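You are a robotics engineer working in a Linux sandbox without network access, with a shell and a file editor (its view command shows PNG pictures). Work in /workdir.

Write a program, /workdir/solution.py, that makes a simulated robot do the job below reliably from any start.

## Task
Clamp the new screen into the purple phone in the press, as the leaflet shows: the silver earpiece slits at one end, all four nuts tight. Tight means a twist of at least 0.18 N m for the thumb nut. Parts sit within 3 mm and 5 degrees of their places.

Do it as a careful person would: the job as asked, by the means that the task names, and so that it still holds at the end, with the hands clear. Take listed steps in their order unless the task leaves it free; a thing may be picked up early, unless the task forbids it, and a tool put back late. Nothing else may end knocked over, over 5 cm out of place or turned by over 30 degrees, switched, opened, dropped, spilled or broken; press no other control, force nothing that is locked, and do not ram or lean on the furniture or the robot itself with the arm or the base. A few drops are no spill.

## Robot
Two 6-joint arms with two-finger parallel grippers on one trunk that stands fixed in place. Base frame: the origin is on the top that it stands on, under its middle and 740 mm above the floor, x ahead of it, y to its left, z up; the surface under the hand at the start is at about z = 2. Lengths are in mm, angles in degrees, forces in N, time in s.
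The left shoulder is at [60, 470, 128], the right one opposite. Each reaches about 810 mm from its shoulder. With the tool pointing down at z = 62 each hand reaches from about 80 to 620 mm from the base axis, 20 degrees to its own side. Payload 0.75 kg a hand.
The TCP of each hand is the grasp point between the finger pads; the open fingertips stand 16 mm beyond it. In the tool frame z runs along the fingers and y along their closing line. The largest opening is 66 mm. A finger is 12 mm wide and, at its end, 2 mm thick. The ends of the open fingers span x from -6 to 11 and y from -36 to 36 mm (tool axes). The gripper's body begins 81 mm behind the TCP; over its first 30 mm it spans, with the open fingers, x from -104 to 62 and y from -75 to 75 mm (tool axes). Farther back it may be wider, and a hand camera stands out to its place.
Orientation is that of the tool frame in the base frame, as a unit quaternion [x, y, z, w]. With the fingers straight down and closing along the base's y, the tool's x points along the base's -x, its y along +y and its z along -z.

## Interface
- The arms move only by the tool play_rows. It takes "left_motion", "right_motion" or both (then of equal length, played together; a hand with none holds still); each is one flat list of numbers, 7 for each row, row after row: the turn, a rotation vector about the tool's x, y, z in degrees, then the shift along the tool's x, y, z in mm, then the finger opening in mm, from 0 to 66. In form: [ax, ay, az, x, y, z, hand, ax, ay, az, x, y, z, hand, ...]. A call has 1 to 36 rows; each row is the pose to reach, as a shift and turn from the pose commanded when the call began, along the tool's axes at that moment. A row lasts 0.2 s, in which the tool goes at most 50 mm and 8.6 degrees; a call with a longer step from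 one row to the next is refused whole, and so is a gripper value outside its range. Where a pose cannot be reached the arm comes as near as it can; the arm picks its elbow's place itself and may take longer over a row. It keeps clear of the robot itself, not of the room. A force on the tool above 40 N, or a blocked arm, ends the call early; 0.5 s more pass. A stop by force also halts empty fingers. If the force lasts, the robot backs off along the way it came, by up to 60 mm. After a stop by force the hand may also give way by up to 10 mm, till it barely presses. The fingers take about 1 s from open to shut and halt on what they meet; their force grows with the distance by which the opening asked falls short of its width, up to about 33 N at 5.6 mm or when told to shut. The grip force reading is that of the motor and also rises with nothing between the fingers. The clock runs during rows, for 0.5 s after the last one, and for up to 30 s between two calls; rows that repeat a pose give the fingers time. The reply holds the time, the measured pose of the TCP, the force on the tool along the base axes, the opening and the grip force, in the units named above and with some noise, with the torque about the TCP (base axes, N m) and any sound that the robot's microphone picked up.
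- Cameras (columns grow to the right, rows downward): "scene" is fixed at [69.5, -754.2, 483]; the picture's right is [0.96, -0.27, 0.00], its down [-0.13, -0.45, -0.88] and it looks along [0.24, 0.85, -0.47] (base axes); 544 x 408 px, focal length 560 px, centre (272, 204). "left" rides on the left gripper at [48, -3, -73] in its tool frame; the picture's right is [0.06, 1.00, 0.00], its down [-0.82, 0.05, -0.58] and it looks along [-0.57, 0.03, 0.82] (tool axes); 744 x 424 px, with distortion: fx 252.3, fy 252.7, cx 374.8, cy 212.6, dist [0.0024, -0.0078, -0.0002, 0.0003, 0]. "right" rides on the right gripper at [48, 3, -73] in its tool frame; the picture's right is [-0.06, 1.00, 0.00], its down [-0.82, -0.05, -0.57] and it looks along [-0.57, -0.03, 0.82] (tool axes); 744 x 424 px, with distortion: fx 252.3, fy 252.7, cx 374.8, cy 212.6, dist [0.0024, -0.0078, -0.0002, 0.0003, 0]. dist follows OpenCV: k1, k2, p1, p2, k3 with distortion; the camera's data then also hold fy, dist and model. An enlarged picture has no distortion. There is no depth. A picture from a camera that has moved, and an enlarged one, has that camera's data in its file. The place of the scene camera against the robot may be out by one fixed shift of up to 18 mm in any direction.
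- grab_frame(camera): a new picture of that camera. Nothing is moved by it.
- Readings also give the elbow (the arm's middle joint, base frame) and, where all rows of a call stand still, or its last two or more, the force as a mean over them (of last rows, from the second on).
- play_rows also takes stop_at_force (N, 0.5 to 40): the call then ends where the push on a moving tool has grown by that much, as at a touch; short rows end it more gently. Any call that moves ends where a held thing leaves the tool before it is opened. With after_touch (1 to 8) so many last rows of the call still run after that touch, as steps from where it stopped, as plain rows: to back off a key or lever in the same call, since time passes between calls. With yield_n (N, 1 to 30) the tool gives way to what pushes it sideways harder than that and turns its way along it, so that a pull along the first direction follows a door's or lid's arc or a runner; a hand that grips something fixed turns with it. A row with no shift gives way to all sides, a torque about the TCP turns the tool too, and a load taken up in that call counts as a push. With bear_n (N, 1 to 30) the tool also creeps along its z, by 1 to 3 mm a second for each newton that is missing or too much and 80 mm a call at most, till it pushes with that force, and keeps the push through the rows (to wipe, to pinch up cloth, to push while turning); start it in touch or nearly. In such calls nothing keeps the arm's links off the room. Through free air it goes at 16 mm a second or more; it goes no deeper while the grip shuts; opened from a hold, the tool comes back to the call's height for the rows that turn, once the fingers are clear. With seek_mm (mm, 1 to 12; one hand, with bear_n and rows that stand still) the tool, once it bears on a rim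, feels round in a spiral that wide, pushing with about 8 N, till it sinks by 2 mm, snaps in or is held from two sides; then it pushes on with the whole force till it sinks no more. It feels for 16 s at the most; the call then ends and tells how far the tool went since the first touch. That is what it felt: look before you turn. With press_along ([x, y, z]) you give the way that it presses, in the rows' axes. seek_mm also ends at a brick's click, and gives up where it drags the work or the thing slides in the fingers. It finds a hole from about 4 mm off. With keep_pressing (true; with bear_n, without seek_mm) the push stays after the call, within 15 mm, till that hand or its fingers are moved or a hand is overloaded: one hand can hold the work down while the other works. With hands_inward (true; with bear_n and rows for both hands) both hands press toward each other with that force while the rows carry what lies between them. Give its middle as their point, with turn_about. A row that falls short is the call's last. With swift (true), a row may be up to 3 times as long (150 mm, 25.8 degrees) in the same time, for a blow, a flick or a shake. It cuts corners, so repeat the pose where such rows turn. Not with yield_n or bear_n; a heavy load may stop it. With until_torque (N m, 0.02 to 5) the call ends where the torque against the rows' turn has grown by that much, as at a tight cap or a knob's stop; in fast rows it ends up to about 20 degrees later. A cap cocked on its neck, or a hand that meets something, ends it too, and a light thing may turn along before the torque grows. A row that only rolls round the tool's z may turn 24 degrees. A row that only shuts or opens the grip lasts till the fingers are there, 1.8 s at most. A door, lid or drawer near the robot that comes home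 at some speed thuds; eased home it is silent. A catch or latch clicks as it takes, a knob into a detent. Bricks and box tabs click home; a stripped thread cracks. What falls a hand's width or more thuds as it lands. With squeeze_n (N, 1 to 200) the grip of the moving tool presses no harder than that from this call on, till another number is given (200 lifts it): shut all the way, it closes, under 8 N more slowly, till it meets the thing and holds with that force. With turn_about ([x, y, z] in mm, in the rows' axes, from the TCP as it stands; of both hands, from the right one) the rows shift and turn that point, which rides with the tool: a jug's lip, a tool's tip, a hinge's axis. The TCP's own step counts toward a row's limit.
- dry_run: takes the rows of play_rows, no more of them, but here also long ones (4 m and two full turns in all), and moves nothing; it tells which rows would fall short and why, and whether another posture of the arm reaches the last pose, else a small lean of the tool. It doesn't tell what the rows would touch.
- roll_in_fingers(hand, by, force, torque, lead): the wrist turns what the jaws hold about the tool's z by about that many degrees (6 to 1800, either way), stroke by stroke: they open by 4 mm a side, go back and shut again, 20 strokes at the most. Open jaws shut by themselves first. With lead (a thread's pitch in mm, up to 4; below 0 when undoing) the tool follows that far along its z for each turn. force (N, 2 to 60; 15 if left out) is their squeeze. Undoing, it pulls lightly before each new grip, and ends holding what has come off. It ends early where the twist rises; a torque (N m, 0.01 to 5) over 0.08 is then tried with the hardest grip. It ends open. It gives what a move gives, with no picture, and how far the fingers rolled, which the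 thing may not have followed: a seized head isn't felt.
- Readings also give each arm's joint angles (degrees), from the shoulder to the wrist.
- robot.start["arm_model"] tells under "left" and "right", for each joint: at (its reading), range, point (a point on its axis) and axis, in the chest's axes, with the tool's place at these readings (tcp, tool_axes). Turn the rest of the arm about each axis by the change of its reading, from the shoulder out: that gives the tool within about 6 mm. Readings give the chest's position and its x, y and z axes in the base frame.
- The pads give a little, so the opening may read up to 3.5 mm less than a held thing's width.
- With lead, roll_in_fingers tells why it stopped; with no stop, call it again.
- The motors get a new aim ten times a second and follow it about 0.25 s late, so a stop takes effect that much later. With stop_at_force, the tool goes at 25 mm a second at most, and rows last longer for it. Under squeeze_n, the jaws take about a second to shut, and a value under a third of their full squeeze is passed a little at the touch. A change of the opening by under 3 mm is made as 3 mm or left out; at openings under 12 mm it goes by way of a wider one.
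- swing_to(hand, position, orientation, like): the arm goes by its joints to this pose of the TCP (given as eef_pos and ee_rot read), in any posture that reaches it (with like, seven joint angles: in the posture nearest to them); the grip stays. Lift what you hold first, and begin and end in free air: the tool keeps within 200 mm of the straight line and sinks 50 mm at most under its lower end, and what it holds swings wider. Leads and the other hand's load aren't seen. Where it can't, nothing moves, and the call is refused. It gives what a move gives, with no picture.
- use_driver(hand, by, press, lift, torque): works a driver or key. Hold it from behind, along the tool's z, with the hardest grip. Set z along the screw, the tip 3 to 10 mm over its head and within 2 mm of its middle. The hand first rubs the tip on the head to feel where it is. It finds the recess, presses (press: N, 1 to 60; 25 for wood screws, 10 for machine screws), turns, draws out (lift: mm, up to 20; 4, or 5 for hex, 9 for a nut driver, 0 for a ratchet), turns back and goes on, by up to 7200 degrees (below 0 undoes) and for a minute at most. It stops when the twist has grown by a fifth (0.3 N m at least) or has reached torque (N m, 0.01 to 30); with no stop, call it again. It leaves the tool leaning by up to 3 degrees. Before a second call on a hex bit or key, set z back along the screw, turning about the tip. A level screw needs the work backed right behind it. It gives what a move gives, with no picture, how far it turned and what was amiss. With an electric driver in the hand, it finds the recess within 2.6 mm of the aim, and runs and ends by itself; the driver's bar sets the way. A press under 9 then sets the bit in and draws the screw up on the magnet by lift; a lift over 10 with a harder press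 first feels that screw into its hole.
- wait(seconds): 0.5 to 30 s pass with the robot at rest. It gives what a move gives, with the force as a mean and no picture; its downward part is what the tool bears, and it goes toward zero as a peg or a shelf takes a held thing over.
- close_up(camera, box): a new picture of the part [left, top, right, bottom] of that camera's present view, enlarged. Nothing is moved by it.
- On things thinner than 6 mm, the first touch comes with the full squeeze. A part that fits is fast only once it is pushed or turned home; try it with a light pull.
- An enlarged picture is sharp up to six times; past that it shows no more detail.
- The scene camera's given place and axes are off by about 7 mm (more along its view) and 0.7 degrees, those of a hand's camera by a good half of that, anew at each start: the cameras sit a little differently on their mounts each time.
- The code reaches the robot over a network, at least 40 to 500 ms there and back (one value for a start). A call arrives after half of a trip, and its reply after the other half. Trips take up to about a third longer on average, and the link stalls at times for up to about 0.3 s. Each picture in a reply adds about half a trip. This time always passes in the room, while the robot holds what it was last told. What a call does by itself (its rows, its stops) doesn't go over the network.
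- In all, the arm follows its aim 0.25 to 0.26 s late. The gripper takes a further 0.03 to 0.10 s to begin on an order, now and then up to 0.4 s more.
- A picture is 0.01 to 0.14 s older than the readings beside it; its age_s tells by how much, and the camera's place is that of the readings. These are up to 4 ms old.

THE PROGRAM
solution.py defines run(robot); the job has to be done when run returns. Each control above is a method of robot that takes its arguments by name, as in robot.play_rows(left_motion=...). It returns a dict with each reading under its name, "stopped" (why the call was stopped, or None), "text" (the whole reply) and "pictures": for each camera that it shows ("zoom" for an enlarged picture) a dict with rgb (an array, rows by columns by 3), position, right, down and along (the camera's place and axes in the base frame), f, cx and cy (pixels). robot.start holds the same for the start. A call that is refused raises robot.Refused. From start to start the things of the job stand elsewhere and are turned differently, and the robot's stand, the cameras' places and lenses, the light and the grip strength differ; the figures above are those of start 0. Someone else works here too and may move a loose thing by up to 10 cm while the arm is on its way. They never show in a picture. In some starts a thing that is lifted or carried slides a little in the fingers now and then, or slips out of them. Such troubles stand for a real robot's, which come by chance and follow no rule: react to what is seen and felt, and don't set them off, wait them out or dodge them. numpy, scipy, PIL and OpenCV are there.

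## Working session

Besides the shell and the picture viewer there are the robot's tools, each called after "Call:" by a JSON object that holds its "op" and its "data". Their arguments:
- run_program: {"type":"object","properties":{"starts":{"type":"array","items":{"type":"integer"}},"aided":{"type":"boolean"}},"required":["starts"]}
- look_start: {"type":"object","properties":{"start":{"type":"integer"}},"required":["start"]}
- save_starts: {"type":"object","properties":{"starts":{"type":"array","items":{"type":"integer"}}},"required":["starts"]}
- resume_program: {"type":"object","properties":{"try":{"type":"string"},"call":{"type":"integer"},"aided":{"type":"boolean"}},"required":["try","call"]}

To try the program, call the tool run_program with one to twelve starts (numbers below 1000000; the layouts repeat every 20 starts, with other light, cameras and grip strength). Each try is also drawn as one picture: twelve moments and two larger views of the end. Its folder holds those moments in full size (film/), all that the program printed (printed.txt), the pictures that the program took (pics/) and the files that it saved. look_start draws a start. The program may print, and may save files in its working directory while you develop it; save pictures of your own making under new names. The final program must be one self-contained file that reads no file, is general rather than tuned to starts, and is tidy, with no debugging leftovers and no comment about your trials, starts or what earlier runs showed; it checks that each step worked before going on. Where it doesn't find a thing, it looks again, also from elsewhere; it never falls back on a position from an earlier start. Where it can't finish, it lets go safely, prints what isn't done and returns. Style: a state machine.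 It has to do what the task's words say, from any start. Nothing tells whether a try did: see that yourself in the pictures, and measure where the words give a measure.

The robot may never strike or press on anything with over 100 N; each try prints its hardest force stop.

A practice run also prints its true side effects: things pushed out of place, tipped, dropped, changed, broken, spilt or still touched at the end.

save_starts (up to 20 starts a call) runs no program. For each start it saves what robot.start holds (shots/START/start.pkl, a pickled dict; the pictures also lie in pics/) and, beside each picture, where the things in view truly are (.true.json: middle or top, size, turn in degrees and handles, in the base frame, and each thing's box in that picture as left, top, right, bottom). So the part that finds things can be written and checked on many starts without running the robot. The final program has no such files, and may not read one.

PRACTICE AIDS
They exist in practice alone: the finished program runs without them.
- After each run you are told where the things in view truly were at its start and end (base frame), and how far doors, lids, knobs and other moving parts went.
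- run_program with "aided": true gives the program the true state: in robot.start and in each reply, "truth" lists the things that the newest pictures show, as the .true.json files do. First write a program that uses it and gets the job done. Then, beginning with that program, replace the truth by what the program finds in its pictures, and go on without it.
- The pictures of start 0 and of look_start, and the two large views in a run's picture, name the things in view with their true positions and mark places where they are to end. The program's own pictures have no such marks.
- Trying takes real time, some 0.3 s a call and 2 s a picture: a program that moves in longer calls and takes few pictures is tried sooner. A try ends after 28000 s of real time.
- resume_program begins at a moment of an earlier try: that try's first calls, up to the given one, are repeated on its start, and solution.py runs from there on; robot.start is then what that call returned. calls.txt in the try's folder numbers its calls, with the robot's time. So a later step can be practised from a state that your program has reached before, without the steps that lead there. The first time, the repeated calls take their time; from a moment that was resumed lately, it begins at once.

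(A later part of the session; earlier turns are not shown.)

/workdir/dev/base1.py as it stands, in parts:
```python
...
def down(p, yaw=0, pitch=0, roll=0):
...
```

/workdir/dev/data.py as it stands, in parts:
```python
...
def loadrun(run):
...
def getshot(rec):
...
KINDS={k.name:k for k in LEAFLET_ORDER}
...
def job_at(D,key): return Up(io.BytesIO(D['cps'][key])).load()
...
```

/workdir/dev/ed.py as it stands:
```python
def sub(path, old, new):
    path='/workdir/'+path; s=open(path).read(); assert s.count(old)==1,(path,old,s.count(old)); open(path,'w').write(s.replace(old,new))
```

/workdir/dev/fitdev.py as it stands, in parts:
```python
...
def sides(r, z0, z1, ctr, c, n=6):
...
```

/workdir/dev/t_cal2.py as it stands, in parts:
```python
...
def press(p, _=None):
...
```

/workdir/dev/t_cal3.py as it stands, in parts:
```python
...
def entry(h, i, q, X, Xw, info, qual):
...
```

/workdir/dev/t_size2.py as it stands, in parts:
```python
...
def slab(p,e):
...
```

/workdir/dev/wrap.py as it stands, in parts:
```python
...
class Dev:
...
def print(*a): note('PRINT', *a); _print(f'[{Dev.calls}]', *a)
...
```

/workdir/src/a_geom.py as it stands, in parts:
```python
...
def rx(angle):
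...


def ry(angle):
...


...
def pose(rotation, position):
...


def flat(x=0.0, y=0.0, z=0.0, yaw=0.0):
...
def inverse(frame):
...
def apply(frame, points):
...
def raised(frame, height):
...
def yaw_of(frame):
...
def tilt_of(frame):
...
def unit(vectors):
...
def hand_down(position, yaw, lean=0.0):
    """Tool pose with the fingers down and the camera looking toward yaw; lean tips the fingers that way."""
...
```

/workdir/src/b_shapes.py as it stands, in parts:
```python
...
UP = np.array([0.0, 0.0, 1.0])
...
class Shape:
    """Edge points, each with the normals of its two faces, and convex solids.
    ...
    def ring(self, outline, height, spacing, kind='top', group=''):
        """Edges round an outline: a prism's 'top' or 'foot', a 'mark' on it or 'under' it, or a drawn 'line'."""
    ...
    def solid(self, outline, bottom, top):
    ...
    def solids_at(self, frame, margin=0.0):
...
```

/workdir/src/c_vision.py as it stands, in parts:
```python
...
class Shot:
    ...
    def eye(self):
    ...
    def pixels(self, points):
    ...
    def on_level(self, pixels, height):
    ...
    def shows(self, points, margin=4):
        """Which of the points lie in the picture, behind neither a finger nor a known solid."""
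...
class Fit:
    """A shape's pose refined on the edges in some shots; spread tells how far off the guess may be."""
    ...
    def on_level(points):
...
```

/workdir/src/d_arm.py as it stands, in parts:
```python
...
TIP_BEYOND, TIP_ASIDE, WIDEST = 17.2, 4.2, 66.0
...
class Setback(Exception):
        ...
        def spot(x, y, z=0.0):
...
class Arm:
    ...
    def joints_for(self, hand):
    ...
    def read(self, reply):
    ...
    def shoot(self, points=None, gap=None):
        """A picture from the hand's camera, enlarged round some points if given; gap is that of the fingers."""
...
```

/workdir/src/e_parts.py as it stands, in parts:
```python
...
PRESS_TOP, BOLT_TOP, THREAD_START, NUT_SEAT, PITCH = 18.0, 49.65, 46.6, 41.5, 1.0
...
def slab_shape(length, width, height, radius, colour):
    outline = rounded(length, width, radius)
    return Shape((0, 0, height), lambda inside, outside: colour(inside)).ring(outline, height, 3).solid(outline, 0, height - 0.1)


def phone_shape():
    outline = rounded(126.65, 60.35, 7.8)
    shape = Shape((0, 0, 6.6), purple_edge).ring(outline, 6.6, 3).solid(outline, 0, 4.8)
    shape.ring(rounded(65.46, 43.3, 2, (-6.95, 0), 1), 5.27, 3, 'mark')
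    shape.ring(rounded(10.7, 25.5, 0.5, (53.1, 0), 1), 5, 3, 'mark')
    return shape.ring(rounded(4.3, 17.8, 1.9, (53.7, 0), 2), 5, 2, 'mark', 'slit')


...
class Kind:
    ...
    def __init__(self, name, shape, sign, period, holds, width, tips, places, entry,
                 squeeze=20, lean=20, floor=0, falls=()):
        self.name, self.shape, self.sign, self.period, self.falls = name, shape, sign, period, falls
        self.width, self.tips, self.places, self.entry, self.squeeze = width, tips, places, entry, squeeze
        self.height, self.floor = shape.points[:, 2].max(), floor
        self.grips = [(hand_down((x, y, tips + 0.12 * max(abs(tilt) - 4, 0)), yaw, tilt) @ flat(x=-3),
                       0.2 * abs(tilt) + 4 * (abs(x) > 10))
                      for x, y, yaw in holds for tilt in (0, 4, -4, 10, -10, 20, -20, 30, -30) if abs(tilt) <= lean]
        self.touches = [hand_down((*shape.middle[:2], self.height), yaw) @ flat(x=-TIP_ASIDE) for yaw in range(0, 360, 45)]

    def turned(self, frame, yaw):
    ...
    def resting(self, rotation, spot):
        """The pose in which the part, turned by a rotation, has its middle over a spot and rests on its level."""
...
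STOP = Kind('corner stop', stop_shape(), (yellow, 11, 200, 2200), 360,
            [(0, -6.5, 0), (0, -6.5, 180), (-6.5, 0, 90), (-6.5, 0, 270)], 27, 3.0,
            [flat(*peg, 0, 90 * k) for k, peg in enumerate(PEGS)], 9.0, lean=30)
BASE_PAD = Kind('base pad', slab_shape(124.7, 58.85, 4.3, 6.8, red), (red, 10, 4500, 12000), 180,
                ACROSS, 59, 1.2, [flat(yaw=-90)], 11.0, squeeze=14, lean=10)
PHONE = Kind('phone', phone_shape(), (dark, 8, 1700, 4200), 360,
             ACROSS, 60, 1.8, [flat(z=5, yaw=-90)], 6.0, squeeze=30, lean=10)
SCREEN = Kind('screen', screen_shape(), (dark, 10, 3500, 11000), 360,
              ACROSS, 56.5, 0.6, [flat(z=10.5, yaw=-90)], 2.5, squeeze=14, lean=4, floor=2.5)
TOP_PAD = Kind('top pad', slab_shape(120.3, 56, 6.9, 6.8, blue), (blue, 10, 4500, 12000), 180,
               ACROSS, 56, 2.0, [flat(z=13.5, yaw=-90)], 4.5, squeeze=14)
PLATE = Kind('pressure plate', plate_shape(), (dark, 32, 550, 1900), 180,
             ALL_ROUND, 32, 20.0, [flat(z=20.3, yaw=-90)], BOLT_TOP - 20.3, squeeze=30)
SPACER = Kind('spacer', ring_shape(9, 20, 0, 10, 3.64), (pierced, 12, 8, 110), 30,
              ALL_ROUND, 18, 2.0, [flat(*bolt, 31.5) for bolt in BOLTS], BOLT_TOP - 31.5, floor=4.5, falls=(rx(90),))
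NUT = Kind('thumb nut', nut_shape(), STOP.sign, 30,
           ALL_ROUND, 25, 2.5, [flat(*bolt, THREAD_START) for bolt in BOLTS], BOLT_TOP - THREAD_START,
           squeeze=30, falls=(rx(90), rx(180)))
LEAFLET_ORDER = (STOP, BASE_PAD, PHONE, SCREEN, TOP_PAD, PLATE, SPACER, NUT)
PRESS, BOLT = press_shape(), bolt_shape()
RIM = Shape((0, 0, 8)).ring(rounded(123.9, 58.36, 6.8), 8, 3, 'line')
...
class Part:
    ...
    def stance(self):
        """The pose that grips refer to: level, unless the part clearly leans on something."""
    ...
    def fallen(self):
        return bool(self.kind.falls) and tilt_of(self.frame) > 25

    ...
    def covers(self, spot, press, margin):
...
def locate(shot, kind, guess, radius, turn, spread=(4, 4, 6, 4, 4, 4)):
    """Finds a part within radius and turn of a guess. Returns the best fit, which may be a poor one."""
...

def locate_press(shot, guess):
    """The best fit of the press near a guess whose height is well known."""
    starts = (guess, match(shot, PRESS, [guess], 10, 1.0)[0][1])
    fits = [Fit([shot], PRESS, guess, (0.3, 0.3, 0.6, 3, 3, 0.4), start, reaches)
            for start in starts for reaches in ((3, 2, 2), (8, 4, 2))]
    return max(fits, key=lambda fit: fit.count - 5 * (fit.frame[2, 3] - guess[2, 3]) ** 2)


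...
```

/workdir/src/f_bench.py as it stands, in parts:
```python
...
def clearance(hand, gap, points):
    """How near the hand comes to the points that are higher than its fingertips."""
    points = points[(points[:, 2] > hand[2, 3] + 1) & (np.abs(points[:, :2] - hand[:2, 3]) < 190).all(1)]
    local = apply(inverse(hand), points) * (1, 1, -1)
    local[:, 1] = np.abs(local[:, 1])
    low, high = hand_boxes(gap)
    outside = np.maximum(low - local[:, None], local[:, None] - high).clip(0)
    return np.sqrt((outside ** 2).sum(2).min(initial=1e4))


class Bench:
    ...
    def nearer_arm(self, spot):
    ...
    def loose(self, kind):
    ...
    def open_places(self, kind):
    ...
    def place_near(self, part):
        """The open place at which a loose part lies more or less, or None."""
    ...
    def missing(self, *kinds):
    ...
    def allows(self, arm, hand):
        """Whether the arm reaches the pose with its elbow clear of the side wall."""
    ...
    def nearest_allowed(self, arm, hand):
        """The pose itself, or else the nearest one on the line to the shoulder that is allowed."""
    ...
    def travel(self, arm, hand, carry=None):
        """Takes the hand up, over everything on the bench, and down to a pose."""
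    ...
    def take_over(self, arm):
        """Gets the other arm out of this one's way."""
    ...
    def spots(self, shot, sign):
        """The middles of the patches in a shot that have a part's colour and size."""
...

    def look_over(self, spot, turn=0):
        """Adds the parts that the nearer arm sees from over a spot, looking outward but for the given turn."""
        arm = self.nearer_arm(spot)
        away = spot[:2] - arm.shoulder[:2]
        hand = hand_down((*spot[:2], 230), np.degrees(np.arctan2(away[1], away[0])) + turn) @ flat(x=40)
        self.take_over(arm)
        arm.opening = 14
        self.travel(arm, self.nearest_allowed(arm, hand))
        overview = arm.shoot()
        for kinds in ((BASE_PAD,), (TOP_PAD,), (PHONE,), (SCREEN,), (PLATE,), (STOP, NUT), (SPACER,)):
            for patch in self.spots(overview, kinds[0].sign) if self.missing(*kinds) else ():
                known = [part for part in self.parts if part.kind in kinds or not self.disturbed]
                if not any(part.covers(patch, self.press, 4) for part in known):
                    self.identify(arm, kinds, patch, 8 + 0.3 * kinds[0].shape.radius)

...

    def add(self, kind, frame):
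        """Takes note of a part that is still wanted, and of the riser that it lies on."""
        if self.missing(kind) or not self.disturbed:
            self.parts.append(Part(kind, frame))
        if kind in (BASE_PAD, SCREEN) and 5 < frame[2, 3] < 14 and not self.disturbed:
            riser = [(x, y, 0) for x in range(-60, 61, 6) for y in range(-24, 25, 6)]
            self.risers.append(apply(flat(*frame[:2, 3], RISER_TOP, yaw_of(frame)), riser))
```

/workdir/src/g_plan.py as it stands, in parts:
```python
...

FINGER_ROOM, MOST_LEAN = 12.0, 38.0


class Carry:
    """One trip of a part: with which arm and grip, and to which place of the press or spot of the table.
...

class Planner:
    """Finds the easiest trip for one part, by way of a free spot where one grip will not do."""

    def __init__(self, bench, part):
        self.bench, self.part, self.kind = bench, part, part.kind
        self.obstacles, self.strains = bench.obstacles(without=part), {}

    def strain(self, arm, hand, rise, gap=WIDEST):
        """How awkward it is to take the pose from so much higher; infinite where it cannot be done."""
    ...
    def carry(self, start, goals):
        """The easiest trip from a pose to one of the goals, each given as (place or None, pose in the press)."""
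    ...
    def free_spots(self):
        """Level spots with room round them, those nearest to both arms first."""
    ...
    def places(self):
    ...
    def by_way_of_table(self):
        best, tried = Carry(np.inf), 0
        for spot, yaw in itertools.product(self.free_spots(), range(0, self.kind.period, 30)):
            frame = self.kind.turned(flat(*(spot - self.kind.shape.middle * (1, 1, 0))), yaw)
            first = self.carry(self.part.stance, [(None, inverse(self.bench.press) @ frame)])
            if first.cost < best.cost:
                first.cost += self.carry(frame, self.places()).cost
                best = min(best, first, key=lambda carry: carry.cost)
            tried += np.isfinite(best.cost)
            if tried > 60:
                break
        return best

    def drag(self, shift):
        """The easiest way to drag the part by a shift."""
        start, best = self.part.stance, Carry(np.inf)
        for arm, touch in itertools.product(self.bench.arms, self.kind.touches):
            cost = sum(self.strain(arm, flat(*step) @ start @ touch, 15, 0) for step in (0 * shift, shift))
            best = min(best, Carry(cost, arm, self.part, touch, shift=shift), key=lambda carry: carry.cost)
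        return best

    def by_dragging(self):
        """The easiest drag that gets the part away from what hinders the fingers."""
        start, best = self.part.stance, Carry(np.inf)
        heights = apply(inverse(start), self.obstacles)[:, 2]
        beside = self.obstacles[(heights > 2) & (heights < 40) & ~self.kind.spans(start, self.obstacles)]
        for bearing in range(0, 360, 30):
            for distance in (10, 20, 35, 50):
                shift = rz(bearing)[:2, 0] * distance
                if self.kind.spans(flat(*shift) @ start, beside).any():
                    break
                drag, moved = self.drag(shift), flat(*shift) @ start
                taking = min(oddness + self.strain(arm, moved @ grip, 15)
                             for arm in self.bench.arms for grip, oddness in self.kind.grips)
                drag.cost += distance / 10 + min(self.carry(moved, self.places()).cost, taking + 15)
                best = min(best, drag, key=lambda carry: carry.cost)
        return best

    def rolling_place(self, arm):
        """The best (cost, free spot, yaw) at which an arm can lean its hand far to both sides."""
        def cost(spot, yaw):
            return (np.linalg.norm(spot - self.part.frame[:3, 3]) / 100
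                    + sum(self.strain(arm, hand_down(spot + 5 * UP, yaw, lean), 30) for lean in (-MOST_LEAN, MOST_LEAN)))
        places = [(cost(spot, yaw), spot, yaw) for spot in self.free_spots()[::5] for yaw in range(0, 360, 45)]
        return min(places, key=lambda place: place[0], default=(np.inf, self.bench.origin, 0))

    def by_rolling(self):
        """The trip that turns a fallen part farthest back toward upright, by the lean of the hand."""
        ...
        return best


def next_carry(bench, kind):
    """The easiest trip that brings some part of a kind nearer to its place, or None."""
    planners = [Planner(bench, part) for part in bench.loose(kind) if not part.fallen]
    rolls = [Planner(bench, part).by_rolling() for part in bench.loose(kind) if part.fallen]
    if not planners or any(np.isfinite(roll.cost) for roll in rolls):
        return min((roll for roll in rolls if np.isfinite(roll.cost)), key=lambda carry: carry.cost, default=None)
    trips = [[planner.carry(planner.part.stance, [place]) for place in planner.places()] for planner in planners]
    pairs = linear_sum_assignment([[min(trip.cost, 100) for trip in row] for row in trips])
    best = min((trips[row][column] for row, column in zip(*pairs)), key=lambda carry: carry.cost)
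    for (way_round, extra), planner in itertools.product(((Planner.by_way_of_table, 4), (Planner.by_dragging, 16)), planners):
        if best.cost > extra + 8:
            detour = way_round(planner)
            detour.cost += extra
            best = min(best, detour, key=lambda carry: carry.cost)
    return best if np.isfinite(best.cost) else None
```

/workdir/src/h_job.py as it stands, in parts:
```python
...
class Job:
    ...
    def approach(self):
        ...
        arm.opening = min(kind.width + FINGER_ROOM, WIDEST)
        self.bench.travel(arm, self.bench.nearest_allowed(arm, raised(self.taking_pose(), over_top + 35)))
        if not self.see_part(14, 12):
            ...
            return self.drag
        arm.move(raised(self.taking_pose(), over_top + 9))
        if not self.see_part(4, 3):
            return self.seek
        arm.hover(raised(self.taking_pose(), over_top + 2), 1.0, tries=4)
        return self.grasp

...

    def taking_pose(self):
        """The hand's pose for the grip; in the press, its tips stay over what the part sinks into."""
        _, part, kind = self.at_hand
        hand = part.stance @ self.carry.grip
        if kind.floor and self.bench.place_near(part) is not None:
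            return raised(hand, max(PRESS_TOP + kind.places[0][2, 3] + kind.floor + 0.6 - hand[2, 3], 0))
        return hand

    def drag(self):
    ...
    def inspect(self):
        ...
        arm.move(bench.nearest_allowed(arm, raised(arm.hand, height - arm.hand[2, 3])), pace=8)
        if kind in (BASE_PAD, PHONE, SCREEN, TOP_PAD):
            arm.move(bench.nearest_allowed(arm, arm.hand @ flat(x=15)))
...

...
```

```bash
cd /workdir && cp -r src src_bak_035 && cd dev && python3 - <<'EOF'
from ed import sub
# shapes: undersides, for resting poses
sub('src/e_parts.py',"""    return Shape((0, 0, height), lambda inside, outside: colour(inside)).ring(outline, height, 3).solid(outline, 0, height - 0.1)
""","""    shape = Shape((0, 0, height), lambda inside, outside: colour(inside)).ring(outline, height, 3)
    return shape.ring(outline, 0, 20, 'under').solid(outline, 0, height - 0.1)
""")
sub('src/e_parts.py',"purple_edge).ring(outline, 6.6, 3).solid(outline, 0, 4.8)","purple_edge).ring(outline, 6.6, 3).ring(outline, 0, 20, 'under').solid(outline, 0, 4.8)")
sub('src/e_parts.py',"LEAFLET_ORDER = (STOP, BASE_PAD, PHONE, SCREEN, TOP_PAD, PLATE, SPACER, NUT)\n","SLABS = (BASE_PAD, PHONE, SCREEN, TOP_PAD)\nLEAFLET_ORDER = (STOP, *SLABS, PLATE, SPACER, NUT)\n")
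sub('src/e_parts.py',"return bool(self.kind.falls) and tilt_of(self.frame) > 25","return self.kind in (*SLABS, SPACER, NUT) and tilt_of(self.frame) > 25")
sub('src/e_parts.py','''def locate_press(shot, guess):''','''def locate_leaning(shots, kind, guess):
    """The best fit of a slab in shots from several sides; it may lean far out of the guessed pose."""
    starts = [guess @ pose(lean, (0, 0, 0)) for lean in (np.eye(3), rx(35), rx(-35), ry(35), ry(-35))]
    fits = [Fit(shots, kind.shape, start, (30, 30, 10, 20, 20, 20), reaches=(24, 16, 12, 8, 4, 2)) for start in starts]
    return max(fits + [Fit(shots, kind.shape, guess, (4, 4, 6, 8, 8, 8))], key=lambda fit: fit.merit)


def locate_press(shot, guess):''')
sub('src/h_job.py',"if kind in (BASE_PAD, PHONE, SCREEN, TOP_PAD):","if kind in SLABS:")
s=open('/workdir/src/f_bench.py').read()
a=s.index("    def look_over(self, spot, turn=0):"); b=s.index("    def add(self, kind, frame):")
s=s[:a]+'''    def go_over(self, spot, turn):
        """Takes the nearer arm to a view of a spot, looking outward but for the given turn. Returns that arm."""
        arm = self.nearer_arm(spot)
        away = spot[:2] - arm.shoulder[:2]
        hand = hand_down((*spot[:2], 230), np.degrees(np.arctan2(away[1], away[0])) + turn) @ flat(x=40)
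        self.take_over(arm)
        arm.opening = 14
        self.travel(arm, self.nearest_allowed(arm, hand))
        return arm

    def look_over(self, spot, turn):
        """Adds the missing parts that are seen from over a spot."""
        arm = self.go_over(spot, turn)
        overview = arm.shoot()
        for kinds in ((STOP, NUT), (SPACER,), (PLATE,), (BASE_PAD,), (TOP_PAD,), (PHONE,), (SCREEN,)):
            for patch in self.spots(overview, kinds[0].sign):
                known = [part for part in self.parts if part.kind in kinds or not self.disturbed]
                if self.missing(*kinds) and not any(part.covers(patch, self.press, 4) for part in known):
                    self.identify(arm, kinds, patch, 8 + 0.3 * kinds[0].shape.radius)

    def identify(self, arm, kinds, spot, radius):
        """Looks closely round a spot, and adds the part that lies there if it is of one of the kinds.

        Once things have been disturbed, a part may also lie or lean on the press or on another part;
        a slab is then looked at from two sides.
        """
        reach = kinds[0].shape.radius * (1 + 0.2 * self.disturbed) + radius
        box = spot + reach * np.array(list(itertools.product((-1, 1), (-1, 1), (0,))))
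        twice = self.disturbed and kinds[0] in SLABS
        shots = [self.go_over(spot, turn).shoot(box) for turn in (0, 90)] if twice else [arm.shoot(box)]
        for shot in shots:
            shot.solids = PRESS.solids_at(self.press)
        by_press = (np.abs(apply(inverse(self.press), spot)[:2]) < np.array([65, 100]) + reach).all()
        levels = range(3, 74 if by_press else 14, 10) if self.disturbed else (3,)
        found = []
        for shot, kind, level in itertools.product(shots, kinds, levels):
            for rotation in (np.eye(3), *kind.falls * self.disturbed):
                below = shot.on_level(shot.pixels(spot), level + kind.height)[0] - kind.height * UP
                guess = kind.resting(rotation, below)
                fit = locate(shot, kind, guess, radius, 180)
                likely = abs(tilt_of(fit.frame) - tilt_of(guess)) < 25 and -9 < fit.frame[2, 3] - guess[2, 3] < 13
                if twice:
                    fit = locate_leaning(shots, kind, fit.frame)
                    likely = fit.quality > 0.7 and tilt_of(fit.frame) < 75 and -6 < fit.frame[2, 3] < 85
                points = apply(fit.frame, kind.shape.points)
                known = any(part.kind is kind and part.covers(points.mean(0), self.press, -3) for part in self.parts)
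                if shot.shows(points[kind.shape.group != 'under']).mean() > 0.75 and not known and likely and fit.quality > 0.62:
                    found.append((fit.merit, kind, fit.frame))
        if found:
            self.add(*max(found, key=lambda entry: entry[0])[1:])

'''+s[b:]
s=s.replace("""    points = points[(points[:, 2] > hand[2, 3] + 1) & (np.abs(points[:, :2] - hand[:2, 3]) < 190).all(1)]
""","""    lower_tip = hand[2, 3] - abs(hand[2, 1]) * gap / 2
    points = points[(points[:, 2] > lower_tip + 1) & (np.abs(points[:, :2] - hand[:2, 3]) < 190).all(1)]
""")
open('/workdir/src/f_bench.py','w').write(s)
EOF
grep -n "look_over" ../src/*.py *.py | cut -c1-140
```

```text
../src/f_bench.py:202:    def look_over(self, spot, turn):
../src/h_job.py:109:                self.bench.look_over(self.bench.origin + (*spot, 0), (0, 70, -70)[self.searches % 3])
../src/h_job.py:124:                bench.look_over(spot, turn)
```

```bash
cd /workdir/dev && python3 - <<'EOF'
from ed import sub
sub('src/f_bench.py',"""        for kinds in ((STOP, NUT), (SPACER,), (PLATE,), (BASE_PAD,), (TOP_PAD,), (PHONE,), (SCREEN,)):
            for patch in self.spots(overview, kinds[0].sign):
                known = [part for part in self.parts if part.kind in kinds or not self.disturbed]
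                if self.missing(*kinds) and not any(part.covers(patch, self.press, 4) for part in known):
""","""        for kinds in ((BASE_PAD,), (TOP_PAD,), (PHONE,), (SCREEN,), (PLATE,), (STOP, NUT), (SPACER,)):
            for patch in self.spots(overview, kinds[0].sign):
                known = [part for part in self.parts if part.kind in kinds or not self.disturbed]
                if self.missing(*kinds) and not any(part.covers(patch, self.press, 4) for part in known):
""")
s=open('/workdir/src/g_plan.py').read()
a=s.index("    def by_rolling(self):"); b=s.index("def next_carry")
s=s[:a]+'''    def grips_of_round(self):
        """Grips across a round part that lies on its side or upside down."""
        start, shape = self.part.frame, self.kind.shape
        centre = apply(start, shape.middle - 5 * UP)
        bearing = np.degrees(np.arctan2(start[1, 2], start[0, 2]))
        depth = min(centre[2] - apply(start, shape.points)[:, 2].min() - 4.5, 4.5)
        return [inverse(start) @ hand_down(centre, bearing + yaw, lean) @ flat(-TIP_ASIDE, 0, depth)
                for yaw in range(0, 360, 30 if tilt_of(start) > 165 else 180) for lean in LEANS]

    def grips_of_leaning(self):
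        """Grips across a leaning slab. The hand follows its roll only so far, hinged on its lower edge."""
        slope = self.part.frame[2, 1]
        roll, edge = np.degrees(np.arcsin(slope)), flat(y=-np.sign(slope) * self.kind.width / 2)
        hinge = edge @ pose(rx(np.clip(roll, -30, 30) - roll), (0, 1.5 * slope, 0)) @ inverse(edge)
        return [hinge @ hand_down((x, 0, self.kind.tips), yaw, lean) @ flat(x=-3)
                for x in (0, 20, -20, 40, -40) for yaw in (0, 180) for lean in range(-60, 61, 15)]

    def by_rolling(self):
        """The trip that turns a fallen part farthest back toward upright, by the lean of the hand."""
        best, grips = Carry(np.inf), self.grips_of_leaning() if self.kind in SLABS else self.grips_of_round()
        for arm in self.bench.arms:
            awkwardness, spot, heading = self.rolling_place(arm)
            for grip in grips:
                end = min((hand_down(spot, heading, lean) @ inverse(grip) for lean in LEANS), key=tilt_of)
                cost = (awkwardness + self.strain(arm, self.part.frame @ grip, 30)
                        + 0.2 * tilt_of(end) + 0.05 * np.linalg.norm(grip[:2, 3]))
                if cost < best.cost:
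                    goal = inverse(self.bench.press) @ self.kind.resting(end[:3, :3], spot)
                    best = Carry(cost, arm, self.part, grip, goal)
        return best


'''+s[b:]
s=s.replace("FINGER_ROOM, MOST_LEAN = 12.0, 38.0\n","FINGER_ROOM, MOST_LEAN = 12.0, 38.0\nLEANS = np.linspace(-MOST_LEAN, MOST_LEAN, 9)\n")
open('/workdir/src/g_plan.py','w').write(s)
sub('src/h_job.py','''    def taking_pose(self):
        """The hand's pose for the grip; in the press, its tips stay over what the part sinks into."""
        _, part, kind = self.at_hand
        hand = part.stance @ self.carry.grip
        if kind.floor and self.bench.place_near(part) is not None:
            return raised(hand, max(PRESS_TOP + kind.places[0][2, 3] + kind.floor + 0.6 - hand[2, 3], 0))
        return hand
''','''    def taking_pose(self, height=0.0):
        """The hand's pose for the grip, or so high over it. In the press, the tips stay over what the part sinks into."""
        _, part, kind = self.at_hand
        hand = part.stance @ self.carry.grip
        if kind.floor and self.bench.place_near(part) is not None:
            hand = raised(hand, max(PRESS_TOP + kind.places[0][2, 3] + kind.floor + 0.6 - hand[2, 3], 0))
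        return flat(*(height * unit(UP - hand[2, 1] * hand[:3, 1]))) @ hand
''')
sub('src/h_job.py',"raised(self.taking_pose(), over_top + 35)","self.taking_pose(over_top + 35)")
sub('src/h_job.py',"raised(self.taking_pose(), over_top + 9)","self.taking_pose(over_top + 9)")
sub('src/h_job.py',"raised(self.taking_pose(), over_top + 2)","self.taking_pose(over_top + 2)")
EOF
cat t_roll.py | head -30
```

```text
from data import *
import time
for a in sys.argv[1:]:
    run,cp,c=a.split(':'); D=loadrun(run); job=job_at(D,next(k for k in D['cps'] if k==(int(cp),'choose')))
    rec=next(r for r in D['shots'] if r['call']==int(c)); s=getshot(rec); b=job.bench
    gs=[f[4] for f in rec['fits'] if f[0]=='thumb nut']; m=np.array([apply(g,NUT.shape.middle) for g in gs]); spot=m[np.argmin(m[:,2])]
    b.parts=[p for p in b.parts if not (p.kind is NUT and p.place is None and p.frame[2,3]>30)]
    b.parts=[p for p in b.parts if not (p.kind is STOP and p.place is None)]
    class A:
        def shoot(self,*a): return s
    n=len(b.parts); b.identify(A(),(STOP,NUT),spot,12.5); print(a,len(b.parts)-n,b.parts[-1].frame[:3,3],b.parts[-1].frame[:3,2],'press',b.press[:2,3])
    t=time.time(); c=next_carry(b,NUT)
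    if c is None: print('none'); continue
    h=c.part.frame@c.grip; g=b.press@c.goal; h2=g@c.grip
    print('  ',c.arm.name,round(c.cost,1),'take',h[:3,3],h[:3,2],'put',h2[:3,3],h2[:3,2],'tilt',round(tilt_of(g)),round(time.time()-t,1),'s',c.arm.joints_for(h).round(),c.arm.joints_for(h2).round())
```

```bash
cd /workdir/dev && python3 - <<'EOF'
from ed import sub
sub('src/g_plan.py',"""                end = min((hand_down(spot, heading, lean) @ inverse(grip) for lean in LEANS), key=tilt_of)
                cost = (awkwardness + self.strain(arm, self.part.frame @ grip, 30)
                        + 0.2 * tilt_of(end) + 0.05 * np.linalg.norm(grip[:2, 3]))
""","""                hand = self.part.frame @ grip
                end = min((hand_down(spot, heading, lean) @ inverse(grip) for lean in LEANS), key=tilt_of)
                cost = awkwardness + self.strain(arm, hand, 30) + 0.2 * tilt_of(end) - hand[2, 0] + 0.05 * abs(grip[0, 3])
""")
EOF
cat > t_lean.py <<'EOF'
from data import *
import time
CASES={'46':('035_start46',BASE_PAD,(192,201),192),'56':('035_start56',TOP_PAD,(297,301),301),'54':('035_start54',TOP_PAD,(328,332),333),'55':('035_start55',SCREEN,(560,563),563),
 '46s':('035_start46',SCREEN,(192,201),192),'46p':('035_start46',PHONE,(192,201),192),'55p':('035_start55',PHONE,(560,563),563),'54s':('035_start54',SCREEN,(328,332),333)}
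for key in sys.argv[1:]:
    r,kind,calls,cp=CASES[key]; D=loadrun(r); recs=[next(x for x in D['shots'] if x['call']==c) for c in calls]; shots=[getshot(x) for x in recs]
    job=job_at(D,(cp,'choose')); b=job.bench; b.parts=[p for p in b.parts if p.kind is not kind]
    g=[f[4] for f in recs[0]['fits'] if f[0] in KINDS]; spot=apply(g[0],kind.shape.middle)
    class A:
        def __init__(s,i): s.i=i
        def shoot(s,*a): return shots[s.i]
    b.go_over=lambda spot,turn: A(turn//90)
    t=time.time(); n=len(b.parts); b.identify(None,(kind,),spot,40)
    if len(b.parts)==n: print(key,'not found',time.time()-t); continue
    p=b.parts[-1]; print(key,p.frame[:3,3],p.frame[2,:3],'q',Fit(shots,kind.shape,p.frame,[.01]*6).quality,round(time.time()-t))
    t=time.time(); c=next_carry(b,kind)
    if c is None: print('none'); continue
    h=p.stance@c.grip
    if c.goal is None: print('  drag',c.shift,c.cost); continue
    g=b.press@c.goal; h2=g@c.grip
    print('  ',c.arm.name,round(c.cost,1),'place',c.place,'take',h[:3,3],h[:3,2],'grip',c.grip[:3,3],'put',h2[:3,3],h2[:3,2],'tilt',round(tilt_of(g)),round(time.time()-t,1),'s',c.arm.joints_for(h).round(),c.arm.joints_for(h2).round())
EOF
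python3 t_lean.py 46 56 54 55 46s 46p
```

```text
46 [275.69  92.7   39.73] [0.02 0.7  0.72] q 0.8591549295774648 7
none
56 [338.3  -15.02  53.71] [-0.02  0.7   0.71] q 0.8532608695652174 6
   left 8.3 place None take [349.11 -35.46  50.76] [ 0.53 -0.07 -0.84] grip [22.9   0.86 -4.27] put [ 99.15 186.13   8.38] [-0.33  0.   -0.95] tilt 15 1.8 s [-69.  39.  69.  31.  62. -10.] [-68.   6. 129. -24.  56. 123.]
54 [191.17  94.76  49.36] [0.8  0.   0.59] q 0.9415204678362573 7
   left 6.0 place None take [187.06  93.3   49.35] [ 0.37  0.14 -0.92] grip [-2.6   0.01  3.5 ] put [ 94.13 225.54   5.01] [-0.34 -0.34 -0.88] tilt 1 1.7 s [-84.  18. 102.  27.  71.  65.] [-58.  -8. 150. -44.  42. 112.]
55 [218.36  40.08  31.72] [ 0.04 -0.11  0.99] q 0.825531914893617 11
   left 14.3 place None take [220.81  12.24  33.55] [-0.11 -0.05 -0.99] grip [28.   0.   0.6] put [332.6  307.85   2.6 ] [ 0. -0. -1.] tilt 0 2.9 s [-68.  31.  80.  -8.  71.  21.] [-31.   7. 125.  -1.  51.  -0.]
46s not found 10.90013861656189
46p not found 18.444488048553467
```

```bash
cd /workdir/dev && cat >> t_lean.py <<'EOF'
if len(sys.argv)==2:
    P=Planner(b,p); print([P.rolling_place(a) for a in b.arms], inverse(b.press)@p.frame)
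    for g in P.grips_of_leaning():
        h=p.frame@g
        if tilt_of(h)>141:
            o=P.obstacles; d=[clearance(h,66,o[i:i+1]) for i in np.where(np.linalg.norm(o-h[:3,3],axis=1)<90)[0]]; oo=o[np.linalg.norm(o-h[:3,3],axis=1)<90][np.argmin(d)]
            print(g[:3,3],round(180-tilt_of(h)),[int(b.allows(a,h)) for a in b.arms],round(clearance(h,66,o),1),apply(inverse(b.press),oo),apply(inverse(h),oo))
EOF
python3 t_lean.py 46 | cut -c1-200 | head -24
```

```text
46 [275.69  92.7   39.73] [0.02 0.7  0.72] q 0.8591549295774648 7
none
[(np.float64(5.98693049132489), array([ 71.13, 159.32,   0.  ]), 180), (np.float64(inf), array([91.13, 99.32,  0.  ]), 0)] [[-0.    0.72 -0.7  25.05]
 [-1.    0.01  0.02 12.82]
 [ 0.02  0.7   0.72 21.73]
 [ 0.    0.    0.    1.  ]]
[ 2.9   0.24 -6.86] 33 [1, 0] 0.0 [-43.01 -31.61  39.61] [-26.28 -52.34 -64.24]
[ 3.    0.43 -6.11] 30 [1, 1] 0.0 [-47.98  32.    49.65] [ 21.46 -51.02 -66.88]
[ 2.9   0.62 -5.36] 34 [1, 0] 0.0 [-44.4   33.16  49.65] [  5.11 -47.91 -67.98]
[-2.9   0.24 -6.86] 34 [1, 0] 0.0 [46.61 33.88 49.65] [-11.71 -30.91 -24.24]
[-3.    0.43 -6.11] 30 [0, 1] 0.0 [-44.4   33.16  49.65] [-16.63  47.91 -65.12]
[-2.9   0.62 -5.36] 33 [0, 1] 0.0 [-46.39  29.01  36.54] [-26.37  56.23 -48.74]
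[22.9   0.24 -6.86] 33 [1, 0] 0.0 [-44.4  -30.84  49.65] [ -3.99 -48.52 -68.  ]
[23.    0.43 -6.11] 30 [1, 1] 0.0 [-44.4  -30.84  49.65] [-21.35 -48.52 -63.88]
[22.9   0.62 -5.36] 34 [1, 0] 0.0 [-44.4   30.84  49.65] [ 22.19 -47.93 -72.51]
[17.1   0.24 -6.86] 34 [1, 0] 0.0 [-44.4   33.16  49.65] [-18.43  47.91 -73.16]
[17.    0.43 -6.11] 30 [0, 1] 3.1 [-45.61 -29.01  36.54] [ 25.24  56.1  -53.16]
[17.1   0.62 -5.36] 33 [0, 1] 0.0 [-44.4  -30.84  49.65] [  9.99  48.52 -68.  ]
[-17.1    0.24  -6.86] 33 [1, 0] 0.0 [47.6  33.16 49.65] [  7.72  31.76 -18.51]
[-17.     0.43  -6.11] 30 [1, 1] 0.0 [47.6  33.16 49.65] [  2.77  31.76 -19.1 ]
[-17.1    0.62  -5.36] 34 [1, 0] 0.0 [47.6  33.16 49.65] [ -2.17  31.76 -18.39]
[-22.9    0.24  -6.86] 34 [1, 0] 0.0 [47.6  33.16 49.65] [  8.17 -31.76 -18.39]
[-23.     0.43  -6.11] 30 [0, 0] 0.0 [47.6  33.16 49.65] [  3.23 -31.76 -19.1 ]
[-22.9    0.62  -5.36] 33 [0, 1] 0.0 [47.6  33.16 49.65] [ -1.72 -31.76 -18.51]
```

```bash
cd /workdir/dev && python3 - <<'EOF'
from ed import sub
s=open('/workdir/src/g_plan.py').read()
a=s.index("    def rolling_place(self, arm):"); b=s.index("    def grips_of_round")
s=s[:a]+s[b:]
a=s.index("    def grips_of_leaning(self):"); b=s.index("def next_carry")
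s=s[:a]+'''    def grips_of_leaning(self):
        """Grips across a leaning slab. The hand follows its roll only so far, hinged on its lower edge."""
        slope = self.part.frame[2, 1]
        roll, edge = np.degrees(np.arcsin(slope)), flat(y=-np.sign(slope) * self.kind.width / 2)
        hinges = [edge @ pose(rx(np.clip(roll, -most, most) - roll), (0, 1.5 * slope, 0)) @ inverse(edge) for most in (32, 20)]
        return [hinge @ hand_down((x, 0, self.kind.tips), yaw, lean) @ flat(x=-3)
                for hinge in hinges for x in range(-40, 41, 10) for yaw in (0, 180) for lean in range(-60, 61, 15)]

    def by_rolling(self):
        """The trip to a free spot that turns a fallen part farthest back toward upright, by the lean of the hand."""
        best, start, spots = Carry(np.inf), self.part.frame, self.free_spots()[::5]
        grips = self.grips_of_leaning() if self.kind in SLABS else self.grips_of_round()
        for arm, grip in itertools.product(self.bench.arms, grips):
            taking = self.strain(arm, start @ grip, 30) - (start @ grip)[2, 0] + 0.05 * abs(grip[0, 3])
            lean = min(LEANS, key=lambda lean: tilt_of(hand_down(UP, 0, lean) @ inverse(grip)))
            for spot, heading in itertools.product(spots, range(0, 360, 45)):
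                hand = hand_down(spot + 5 * UP, heading, lean)
                end = hand @ inverse(grip)
                if taking + 0.2 * tilt_of(end) >= best.cost:
                    break
                cost = taking + 0.2 * tilt_of(end) + self.strain(arm, hand, 30) + np.linalg.norm(spot - start[:3, 3]) / 100
                if cost < best.cost:
                    best = Carry(cost, arm, self.part, grip, inverse(self.bench.press) @ self.kind.resting(end[:3, :3], spot))
        return best


'''+s[b:]
open('/workdir/src/g_plan.py','w').write(s)
s=open('t_lean.py').read(); open('t_lean.py','w').write(s[:s.index('if len(sys.argv)==2')])
EOF
python3 t_lean.py 46 56 54; cat > t_roll2.py <<'EOF'
from data import *
import time
for run in ('033_start48','034_start25','035_start53'):
  D=loadrun(run)
  for k in [k for k in D['cps'] if k[1]=='choose']:
    job=job_at(D,k); b=job.bench
    f=[p for p in b.loose(NUT) if p.fallen]
    if not f or k[0] in (554,565,591,613): continue
    for p in f[1:]:
        if np.linalg.norm(p.frame[:3,3]-f[0].frame[:3,3])<5: b.parts.remove(p)
    t=time.time(); c=next_carry(b,NUT)
    if c is None: print(run,k,'none'); continue
    if c.place is not None: print(run,k,'other nut'); continue
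    h=c.part.frame@c.grip; g=b.press@c.goal; h2=g@c.grip
    print(run,k,round(tilt_of(c.part.frame)),c.arm.name,round(c.cost,1),'take',h[:3,3],h[:3,2],'put',h2[:3,3],h2[:3,2],'tilt',round(tilt_of(g)),round(time.time()-t,1),'s')
EOF
python3 t_roll2.py
```

```text
46 [275.69  92.7   39.73] [0.02 0.7  0.72] q 0.8591549295774648 7
   left 8.7 place None take [279.7   79.63  36.8 ] [ 0.53 -0.02 -0.85] grip [13.    0.63 -5.1 ] put [ 73.74 146.32   1.41] [ 0. -0. -1.] tilt 12 1.1 s [-75.  19. 106.  40.  53. -10.] [-88.   8. 124.  -0.  49.   2.]
56 [338.3  -15.02  53.71] [-0.02  0.7   0.71] q 0.8532608695652174 6
   right 4.9 place None take [340.55 -11.02  51.45] [ 0.5   0.19 -0.85] grip [-3.    0.83 -4.05] put [145.89 -27.26   2.23] [ 0.  0. -1.] tilt 12 1.5 s [ 67.  25.  92. -31.  45. -25.] [ 78.  27.  93.   2.  61. -15.]
54 [191.17  94.76  49.36] [0.8  0.   0.59] q 0.9415204678362573 6
   left 1.5 place None take [187.06  93.3   49.35] [ 0.37  0.14 -0.92] grip [-2.6   0.01  3.5 ] put [95.9  84.8   5.01] [-0.   -0.48 -0.88] tilt 1 1.5 s [-84.  18. 102.  27.  71.  65.] [-83.   5. 134. -14.  15.  20.]
033_start48 (493, 'choose') 90 right 16.1 take [345.05 -12.78   9.18] [-0.27  0.19 -0.95] put [ 317.93 -133.88    9.54] [-0.44  0.44 -0.79] tilt 71 2.0 s
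033_start48 (516, 'choose') 90 right 4.7 take [ 306.17 -130.14   13.15] [-0.62 -0.01 -0.79] put [ 315.44 -151.39    6.28] [-0.44  0.44 -0.79] tilt 14 1.9 s
033_start48 (592, 'choose') 91 right 10.1 take [400.43 -59.91  13.75] [-0.3   0.12 -0.95] put [ 336.57 -147.77    7.21] [-0.44 -0.44 -0.79] tilt 34 2.7 s
034_start25 (447, 'choose') 180 right 22.4 take [240.05 -11.06  51.44] [-0.36  0.5  -0.79] put [ 190.82 -108.98   17.63] [ 0.44  0.44 -0.79] tilt 104 3.0 s
034_start25 (464, 'choose') 90 right 3.1 take [ 264.06 -151.63    8.7 ] [-0.61 -0.06 -0.79] put [ 251.61 -163.26   11.44] [ 0.    0.62 -0.79] tilt 14 1.2 s
035_start53 (543, 'choose') 90 left 25.9 take [161.29  37.77  55.32] [ 0.3  -0.54 -0.79] put [ 69.42 116.2    6.59] [ 0.44 -0.44 -0.79] tilt 90 1.2 s
035_start53 (632, 'choose') 90 left 6.0 take [279.1   12.96  14.04] [-0.6  -0.15 -0.79] put [234.57 173.52   6.27] [-0.44 -0.44 -0.79] tilt 14 2.6 s
035_start53 (649, 'choose') other nut
035_start53 (672, 'choose') none
```

```bash
cd /workdir/dev && python3 - <<'EOF'
from ed import sub
sub('src/g_plan.py','''        start, best = self.part.stance, Carry(np.inf)
        for arm, touch in itertools.product(self.bench.arms, self.kind.touches):
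            cost = sum(self.strain(arm, flat(*step) @ start @ touch, 15, 0) for step in (0 * shift, shift))
            best = min(best, Carry(cost, arm, self.part, touch, shift=shift), key=lambda carry: carry.cost)
        return best
''','''        start, best = self.part.stance, Carry(np.inf)
        top = apply(start, self.kind.shape.middle)
        if self.part.fallen:
            points = apply(start, self.kind.shape.points)
            top = points[points[:, 2] > points[:, 2].max() - 2].mean(0)
        for arm, yaw in itertools.product(self.bench.arms, range(0, 360, 45)):
            hand = hand_down(top, yaw_of(start) + yaw) @ flat(x=-TIP_ASIDE)
            cost = sum(self.strain(arm, flat(*step) @ hand, 15, 0) for step in (0 * shift, shift))
            best = easiest(best, Carry(cost, arm, self.part, inverse(start) @ hand, shift=shift))
        return best

    def by_toppling(self):
        """The drag that tips a fallen part over toward its underside."""
        return self.drag(-18 * unit(self.part.frame[:2, 2]))
''')
sub('src/e_parts.py',"        self.touches = [hand_down((*shape.middle[:2], self.height), yaw) @ flat(x=-TIP_ASIDE) for yaw in range(0, 360, 45)]\n","")
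sub('src/g_plan.py','''class Planner:''','''def easiest(*carries):
    return min(carries, key=lambda carry: carry.cost, default=Carry(np.inf))


class Planner:''')
s=open('/workdir/src/g_plan.py').read()
s=s.replace("best = min(best, first, key=lambda carry: carry.cost)","best = easiest(best, first)").replace("best = min(best, drag, key=lambda carry: carry.cost)","best = easiest(best, drag)")
a=s.index("def next_carry")
s=s[:a]+'''def next_carry(bench, kind):
    """The easiest trip that brings some part of a kind nearer to its place, or None. Fallen parts go first."""
    fallen = [Planner(bench, part) for part in bench.loose(kind) if part.fallen]
    upright = [Planner(bench, part) for part in bench.loose(kind) if not part.fallen]
    best, planners, detours = easiest(*map(Planner.by_rolling, fallen)), fallen, [(Planner.by_toppling, 24)]
    if upright and np.isinf(best.cost):
        trips = [[planner.carry(planner.part.stance, [place]) for place in planner.places()] for planner in upright]
        pairs = linear_sum_assignment([[min(trip.cost, 100) for trip in row] for row in trips])
        best = easiest(*(trips[row][column] for row, column in zip(*pairs)))
        planners, detours = upright, [(Planner.by_way_of_table, 4), (Planner.by_dragging, 16)]
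    for (way_round, extra), planner in itertools.product(detours, planners):
        if best.cost > extra + 8:
            detour = way_round(planner)
            detour.cost += extra
            best = easiest(best, detour)
    return best if np.isfinite(best.cost) else None
'''
open('/workdir/src/g_plan.py','w').write(s)
s=open('t_roll2.py').read().replace("    if c.place is not None:","    if c.shift is not None: print(run,k,'drag',c.shift,c.cost,(c.part.frame@c.grip)[:3,3],c.part.frame[:3,3]); continue\n    if c.place is not None:"); open('t_roll2.py','w').write(s)
EOF
python3 t_roll2.py | tail -4
```

```text
035_start53 (543, 'choose') 90 left 25.9 take [161.29  37.77  55.32] [ 0.3  -0.54 -0.79] put [ 69.42 116.2    6.59] [ 0.44 -0.44 -0.79] tilt 90 1.2 s
035_start53 (632, 'choose') 90 left 6.0 take [279.1   12.96  14.04] [-0.6  -0.15 -0.79] put [234.57 173.52   6.27] [-0.44 -0.44 -0.79] tilt 14 2.8 s
035_start53 (649, 'choose') other nut
035_start53 (672, 'choose') drag [-8.8 15.7] 24.07490906515258 [164.83  40.48  73.66] [158.63  44.28  61.53]
```

```bash
cd /workdir && cat > exp/until.py <<'EOF'
class Until: kind = None; first = None
def STOP_AT(job, name):
    if Until.kind is None: Until.kind, Until.first = job.carry.part.kind, Dev.calls
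    return name == 'choose' and not job.bench.open_places(Until.kind) or Dev.calls > Until.first + 220
EOF
python3 build.py resume 035_start46 189 seek resume 035_start56 293 seek resume 035_start54 325 seek resume 035_start53 669 seek exp exp/until.py
```

```text
/workdir/runs/035_start46 (189, 'seek')
/workdir/runs/035_start56 (293, 'seek')
/workdir/runs/035_start54 (325, 'seek')
/workdir/runs/035_start53 (669, 'seek')
1982 lines
```

Call:
{"op": "resume_program", "data": {"try": "035_start46", "call": 189}}

```text
start 46: the program ran to its end; ended at 413 s after 57 calls; force stops 0; side effects: none; picture: runs/038_start46/film.png
truly, at the start (base frame, mm): corner stop middle [248.0, 238.0, 8.0], turned 2.0 degrees; corner stop middle [247.0, 337.0, 8.0], turned 14.0 degrees; corner stop middle [196.0, 401.0, 7.0], turned -159.0 degrees; corner stop middle [163.0, 350.0, 8.0], turned 7.0 degrees; base pad middle [367.0, 162.0, 12.0], turned -95.0 degrees; glued phone body middle [316.0, 319.0, 6.0], turned 84.0 degrees; new screen middle [370.0, -2.0, 10.0], turned -93.0 degrees; top pad middle [398.0, -154.0, 6.0], turned 89.0 degrees; pressure plate middle [182.0, -110.0, 20.0], turned 171.0 degrees; nylon spacer middle [176.0, 254.0, 7.0], turned 145.0 degrees; nylon spacer middle [388.0, 263.0, 7.0], turned -65.0 degrees; nylon spacer middle [158.0, 4.0, 6.0], turned -118.0 degrees; nylon spacer middle [441.0, 251.0, 7.0], turned -101.0 degrees; thumb nut middle [448.0, 127.0, 9.0], turned -76.0 degrees; thumb nut middle [454.0, 1.0, 9.0], turned -165.0 degrees; thumb nut middle [322.0, -135.0, 9.0], turned -80.0 degrees
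truly, at the end (base frame, mm): corner stop middle [281.0, 144.0, 24.0], turned 0.0 degrees; corner stop middle [218.0, 144.0, 24.0], turned 90.0 degrees; corner stop middle [219.0, 16.0, 24.0], turned 179.0 degrees; corner stop middle [281.0, 15.0, 24.0], turned -90.0 degrees; base pad middle [250.0, 79.0, 21.0], turned -90.0 degrees; glued phone body middle [316.0, 319.0, 6.0], turned 84.0 degrees; new screen middle [370.0, -2.0, 10.0], turned -93.0 degrees; top pad middle [398.0, -154.0, 6.0], turned 89.0 degrees; pressure plate middle [182.0, -110.0, 20.0], turned 171.0 degrees; nylon spacer middle [176.0, 254.0, 7.0], turned 145.0 degrees; nylon spacer middle [158.0, 4.0, 6.0], turned -118.0 degrees; nylon spacer middle [441.0, 251.0, 7.0], turned -101.0 degrees; thumb nut middle [448.0, 127.0, 9.0], turned -76.0 degrees; thumb nut middle [454.0, 1.0, 9.0], turned -165.0 degrees; thumb nut middle [322.0, -135.0, 9.0], turned -80.0 degrees; thumb nut middle [467.0, -177.0, 9.0], turned -139.0 degrees
[189] Looking for the base pad again.
[212] Looking for the base pad again.
calls 246 sim 412 real 137 cpu 10
```

Call:
{"op": "resume_program", "data": {"try": "035_start56", "call": 293}}

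```text
start 56: the program ran to its end; ended at 543 s after 56 calls; force stops 0; side effects: none; picture: runs/039_start56/film.png
truly, at the start (base frame, mm): corner stop middle [454.0, 323.0, 8.0], turned 110.0 degrees; corner stop middle [234.0, 216.0, 8.0], turned 15.0 degrees; corner stop middle [514.0, 308.0, 8.0], turned 88.0 degrees; base pad middle [425.0, 113.0, 12.0], turned -90.0 degrees; glued phone body middle [440.0, 248.0, 6.0], turned 0.0 degrees; new screen middle [415.0, -37.0, 10.0], turned -89.0 degrees; top pad middle [403.0, -259.0, 6.0], turned -169.0 degrees; pressure plate middle [233.0, -187.0, 20.0], turned -37.0 degrees; nylon spacer middle [208.0, 265.0, 6.0], turned 100.0 degrees; nylon spacer middle [306.0, 206.0, 7.0], turned -142.0 degrees; nylon spacer middle [333.0, 307.0, 7.0], turned 92.0 degrees; nylon spacer middle [510.0, 135.0, 7.0], turned -65.0 degrees; thumb nut middle [488.0, 49.0, 9.0], turned -108.0 degrees; thumb nut middle [486.0, -26.0, 9.0], turned -95.0 degrees; thumb nut middle [405.0, -150.0, 9.0], turned -89.0 degrees; thumb nut middle [476.0, -142.0, 9.0], turned -102.0 degrees
truly, at the end (base frame, mm): corner stop middle [331.0, 95.0, 24.0], turned -1.0 degrees; corner stop middle [269.0, -35.0, 24.0], turned -180.0 degrees; corner stop middle [332.0, -34.0, 24.0], turned -92.0 degrees; corner stop middle [269.0, 94.0, 24.0], turned 90.0 degrees; base pad middle [299.0, 31.0, 21.0], turned -90.0 degrees; glued phone body middle [301.0, 31.0, 27.0], turned -89.0 degrees; new screen middle [301.0, 31.0, 30.0], turned -89.0 degrees; top pad middle [300.0, 31.0, 35.0], turned 90.0 degrees; pressure plate middle [233.0, -187.0, 20.0], turned -37.0 degrees; nylon spacer middle [208.0,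 265.0, 6.0], turned 100.0 degrees; nylon spacer middle [306.0, 206.0, 7.0], turned -142.0 degrees; nylon spacer middle [333.0, 307.0, 7.0], turned 92.0 degrees; nylon spacer middle [510.0, 135.0, 7.0], turned -65.0 degrees; thumb nut middle [488.0, 49.0, 9.0], turned -108.0 degrees; thumb nut middle [486.0, -26.0, 9.0], turned -95.0 degrees; thumb nut middle [405.0, -150.0, 9.0], turned -89.0 degrees
[293] Looking for the top pad again.
[317] Looking for the top pad again.
calls 349 sim 543 real 167 cpu 13
```

Call:
{"op": "resume_program", "data": {"try": "035_start54", "call": 325}}

```text
start 54: the program ran to its end; ended at 675 s after 49 calls; force stops 0; side effects: none; picture: runs/040_start54/film.png
truly, at the start (base frame, mm): corner stop middle [285.0, 324.0, 8.0], turned -121.0 degrees; corner stop middle [174.0, 365.0, 8.0], turned 67.0 degrees; corner stop middle [184.0, 286.0, 8.0], turned 6.0 degrees; corner stop middle [237.0, 364.0, 8.0], turned -87.0 degrees; base pad middle [370.0, 202.0, 12.0], turned -90.0 degrees; glued phone body middle [356.0, 364.0, 6.0], turned -86.0 degrees; new screen middle [370.0, 58.0, 10.0], turned -90.0 degrees; top pad middle [424.0, -173.0, 6.0], turned -129.0 degrees; pressure plate middle [230.0, -144.0, 20.0], turned -1.0 degrees; nylon spacer middle [446.0, 273.0, 7.0], turned 78.0 degrees; nylon spacer middle [285.0, 394.0, 7.0], turned -109.0 degrees; nylon spacer middle [455.0, 185.0, 7.0], turned -135.0 degrees; nylon spacer middle [427.0, 349.0, 7.0], turned 61.0 degrees; thumb nut middle [449.0, 111.0, 9.0], turned -74.0 degrees; thumb nut middle [441.0, 58.0, 9.0], turned -96.0 degrees; thumb nut middle [457.0, 6.0, 9.0], turned -155.0 degrees
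truly, at the end (base frame, mm): corner stop middle [219.0, 194.0, 24.0], turned 90.0 degrees; corner stop middle [281.0, 66.0, 24.0], turned -91.0 degrees; corner stop middle [281.0, 194.0, 24.0], turned 0.0 degrees; corner stop middle [219.0, 65.0, 24.0], turned 180.0 degrees; glued phone body middle [251.0, 130.0, 27.0], turned -90.0 degrees; new screen middle [251.0, 130.0, 30.0], turned -90.0 degrees; top pad middle [251.0, 130.0, 35.0], turned 90.0 degrees; pressure plate middle [230.0, -144.0, 20.0], turned -1.0 degrees; nylon spacer middle [446.0, 273.0, 7.0], turned 78.0 degrees; nylon spacer middle [285.0, 394.0, 7.0], turned -109.0 degrees; nylon spacer middle [455.0, 185.0, 7.0], turned -135.0 degrees; nylon spacer middle [427.0, 349.0, 7.0], turned 61.0 degrees; thumb nut middle [449.0, 111.0, 9.0], turned -74.0 degrees; thumb nut middle [441.0, 58.0, 9.0], turned -96.0 degrees; thumb nut middle [457.0, 6.0, 9.0], turned -155.0 degrees; thumb nut middle [295.0, -46.0, 9.0], turned 96.0 degrees
[325] Looking for the top pad again.
[344] Looking for the top pad again.
calls 374 sim 674 real 151 cpu 14
```

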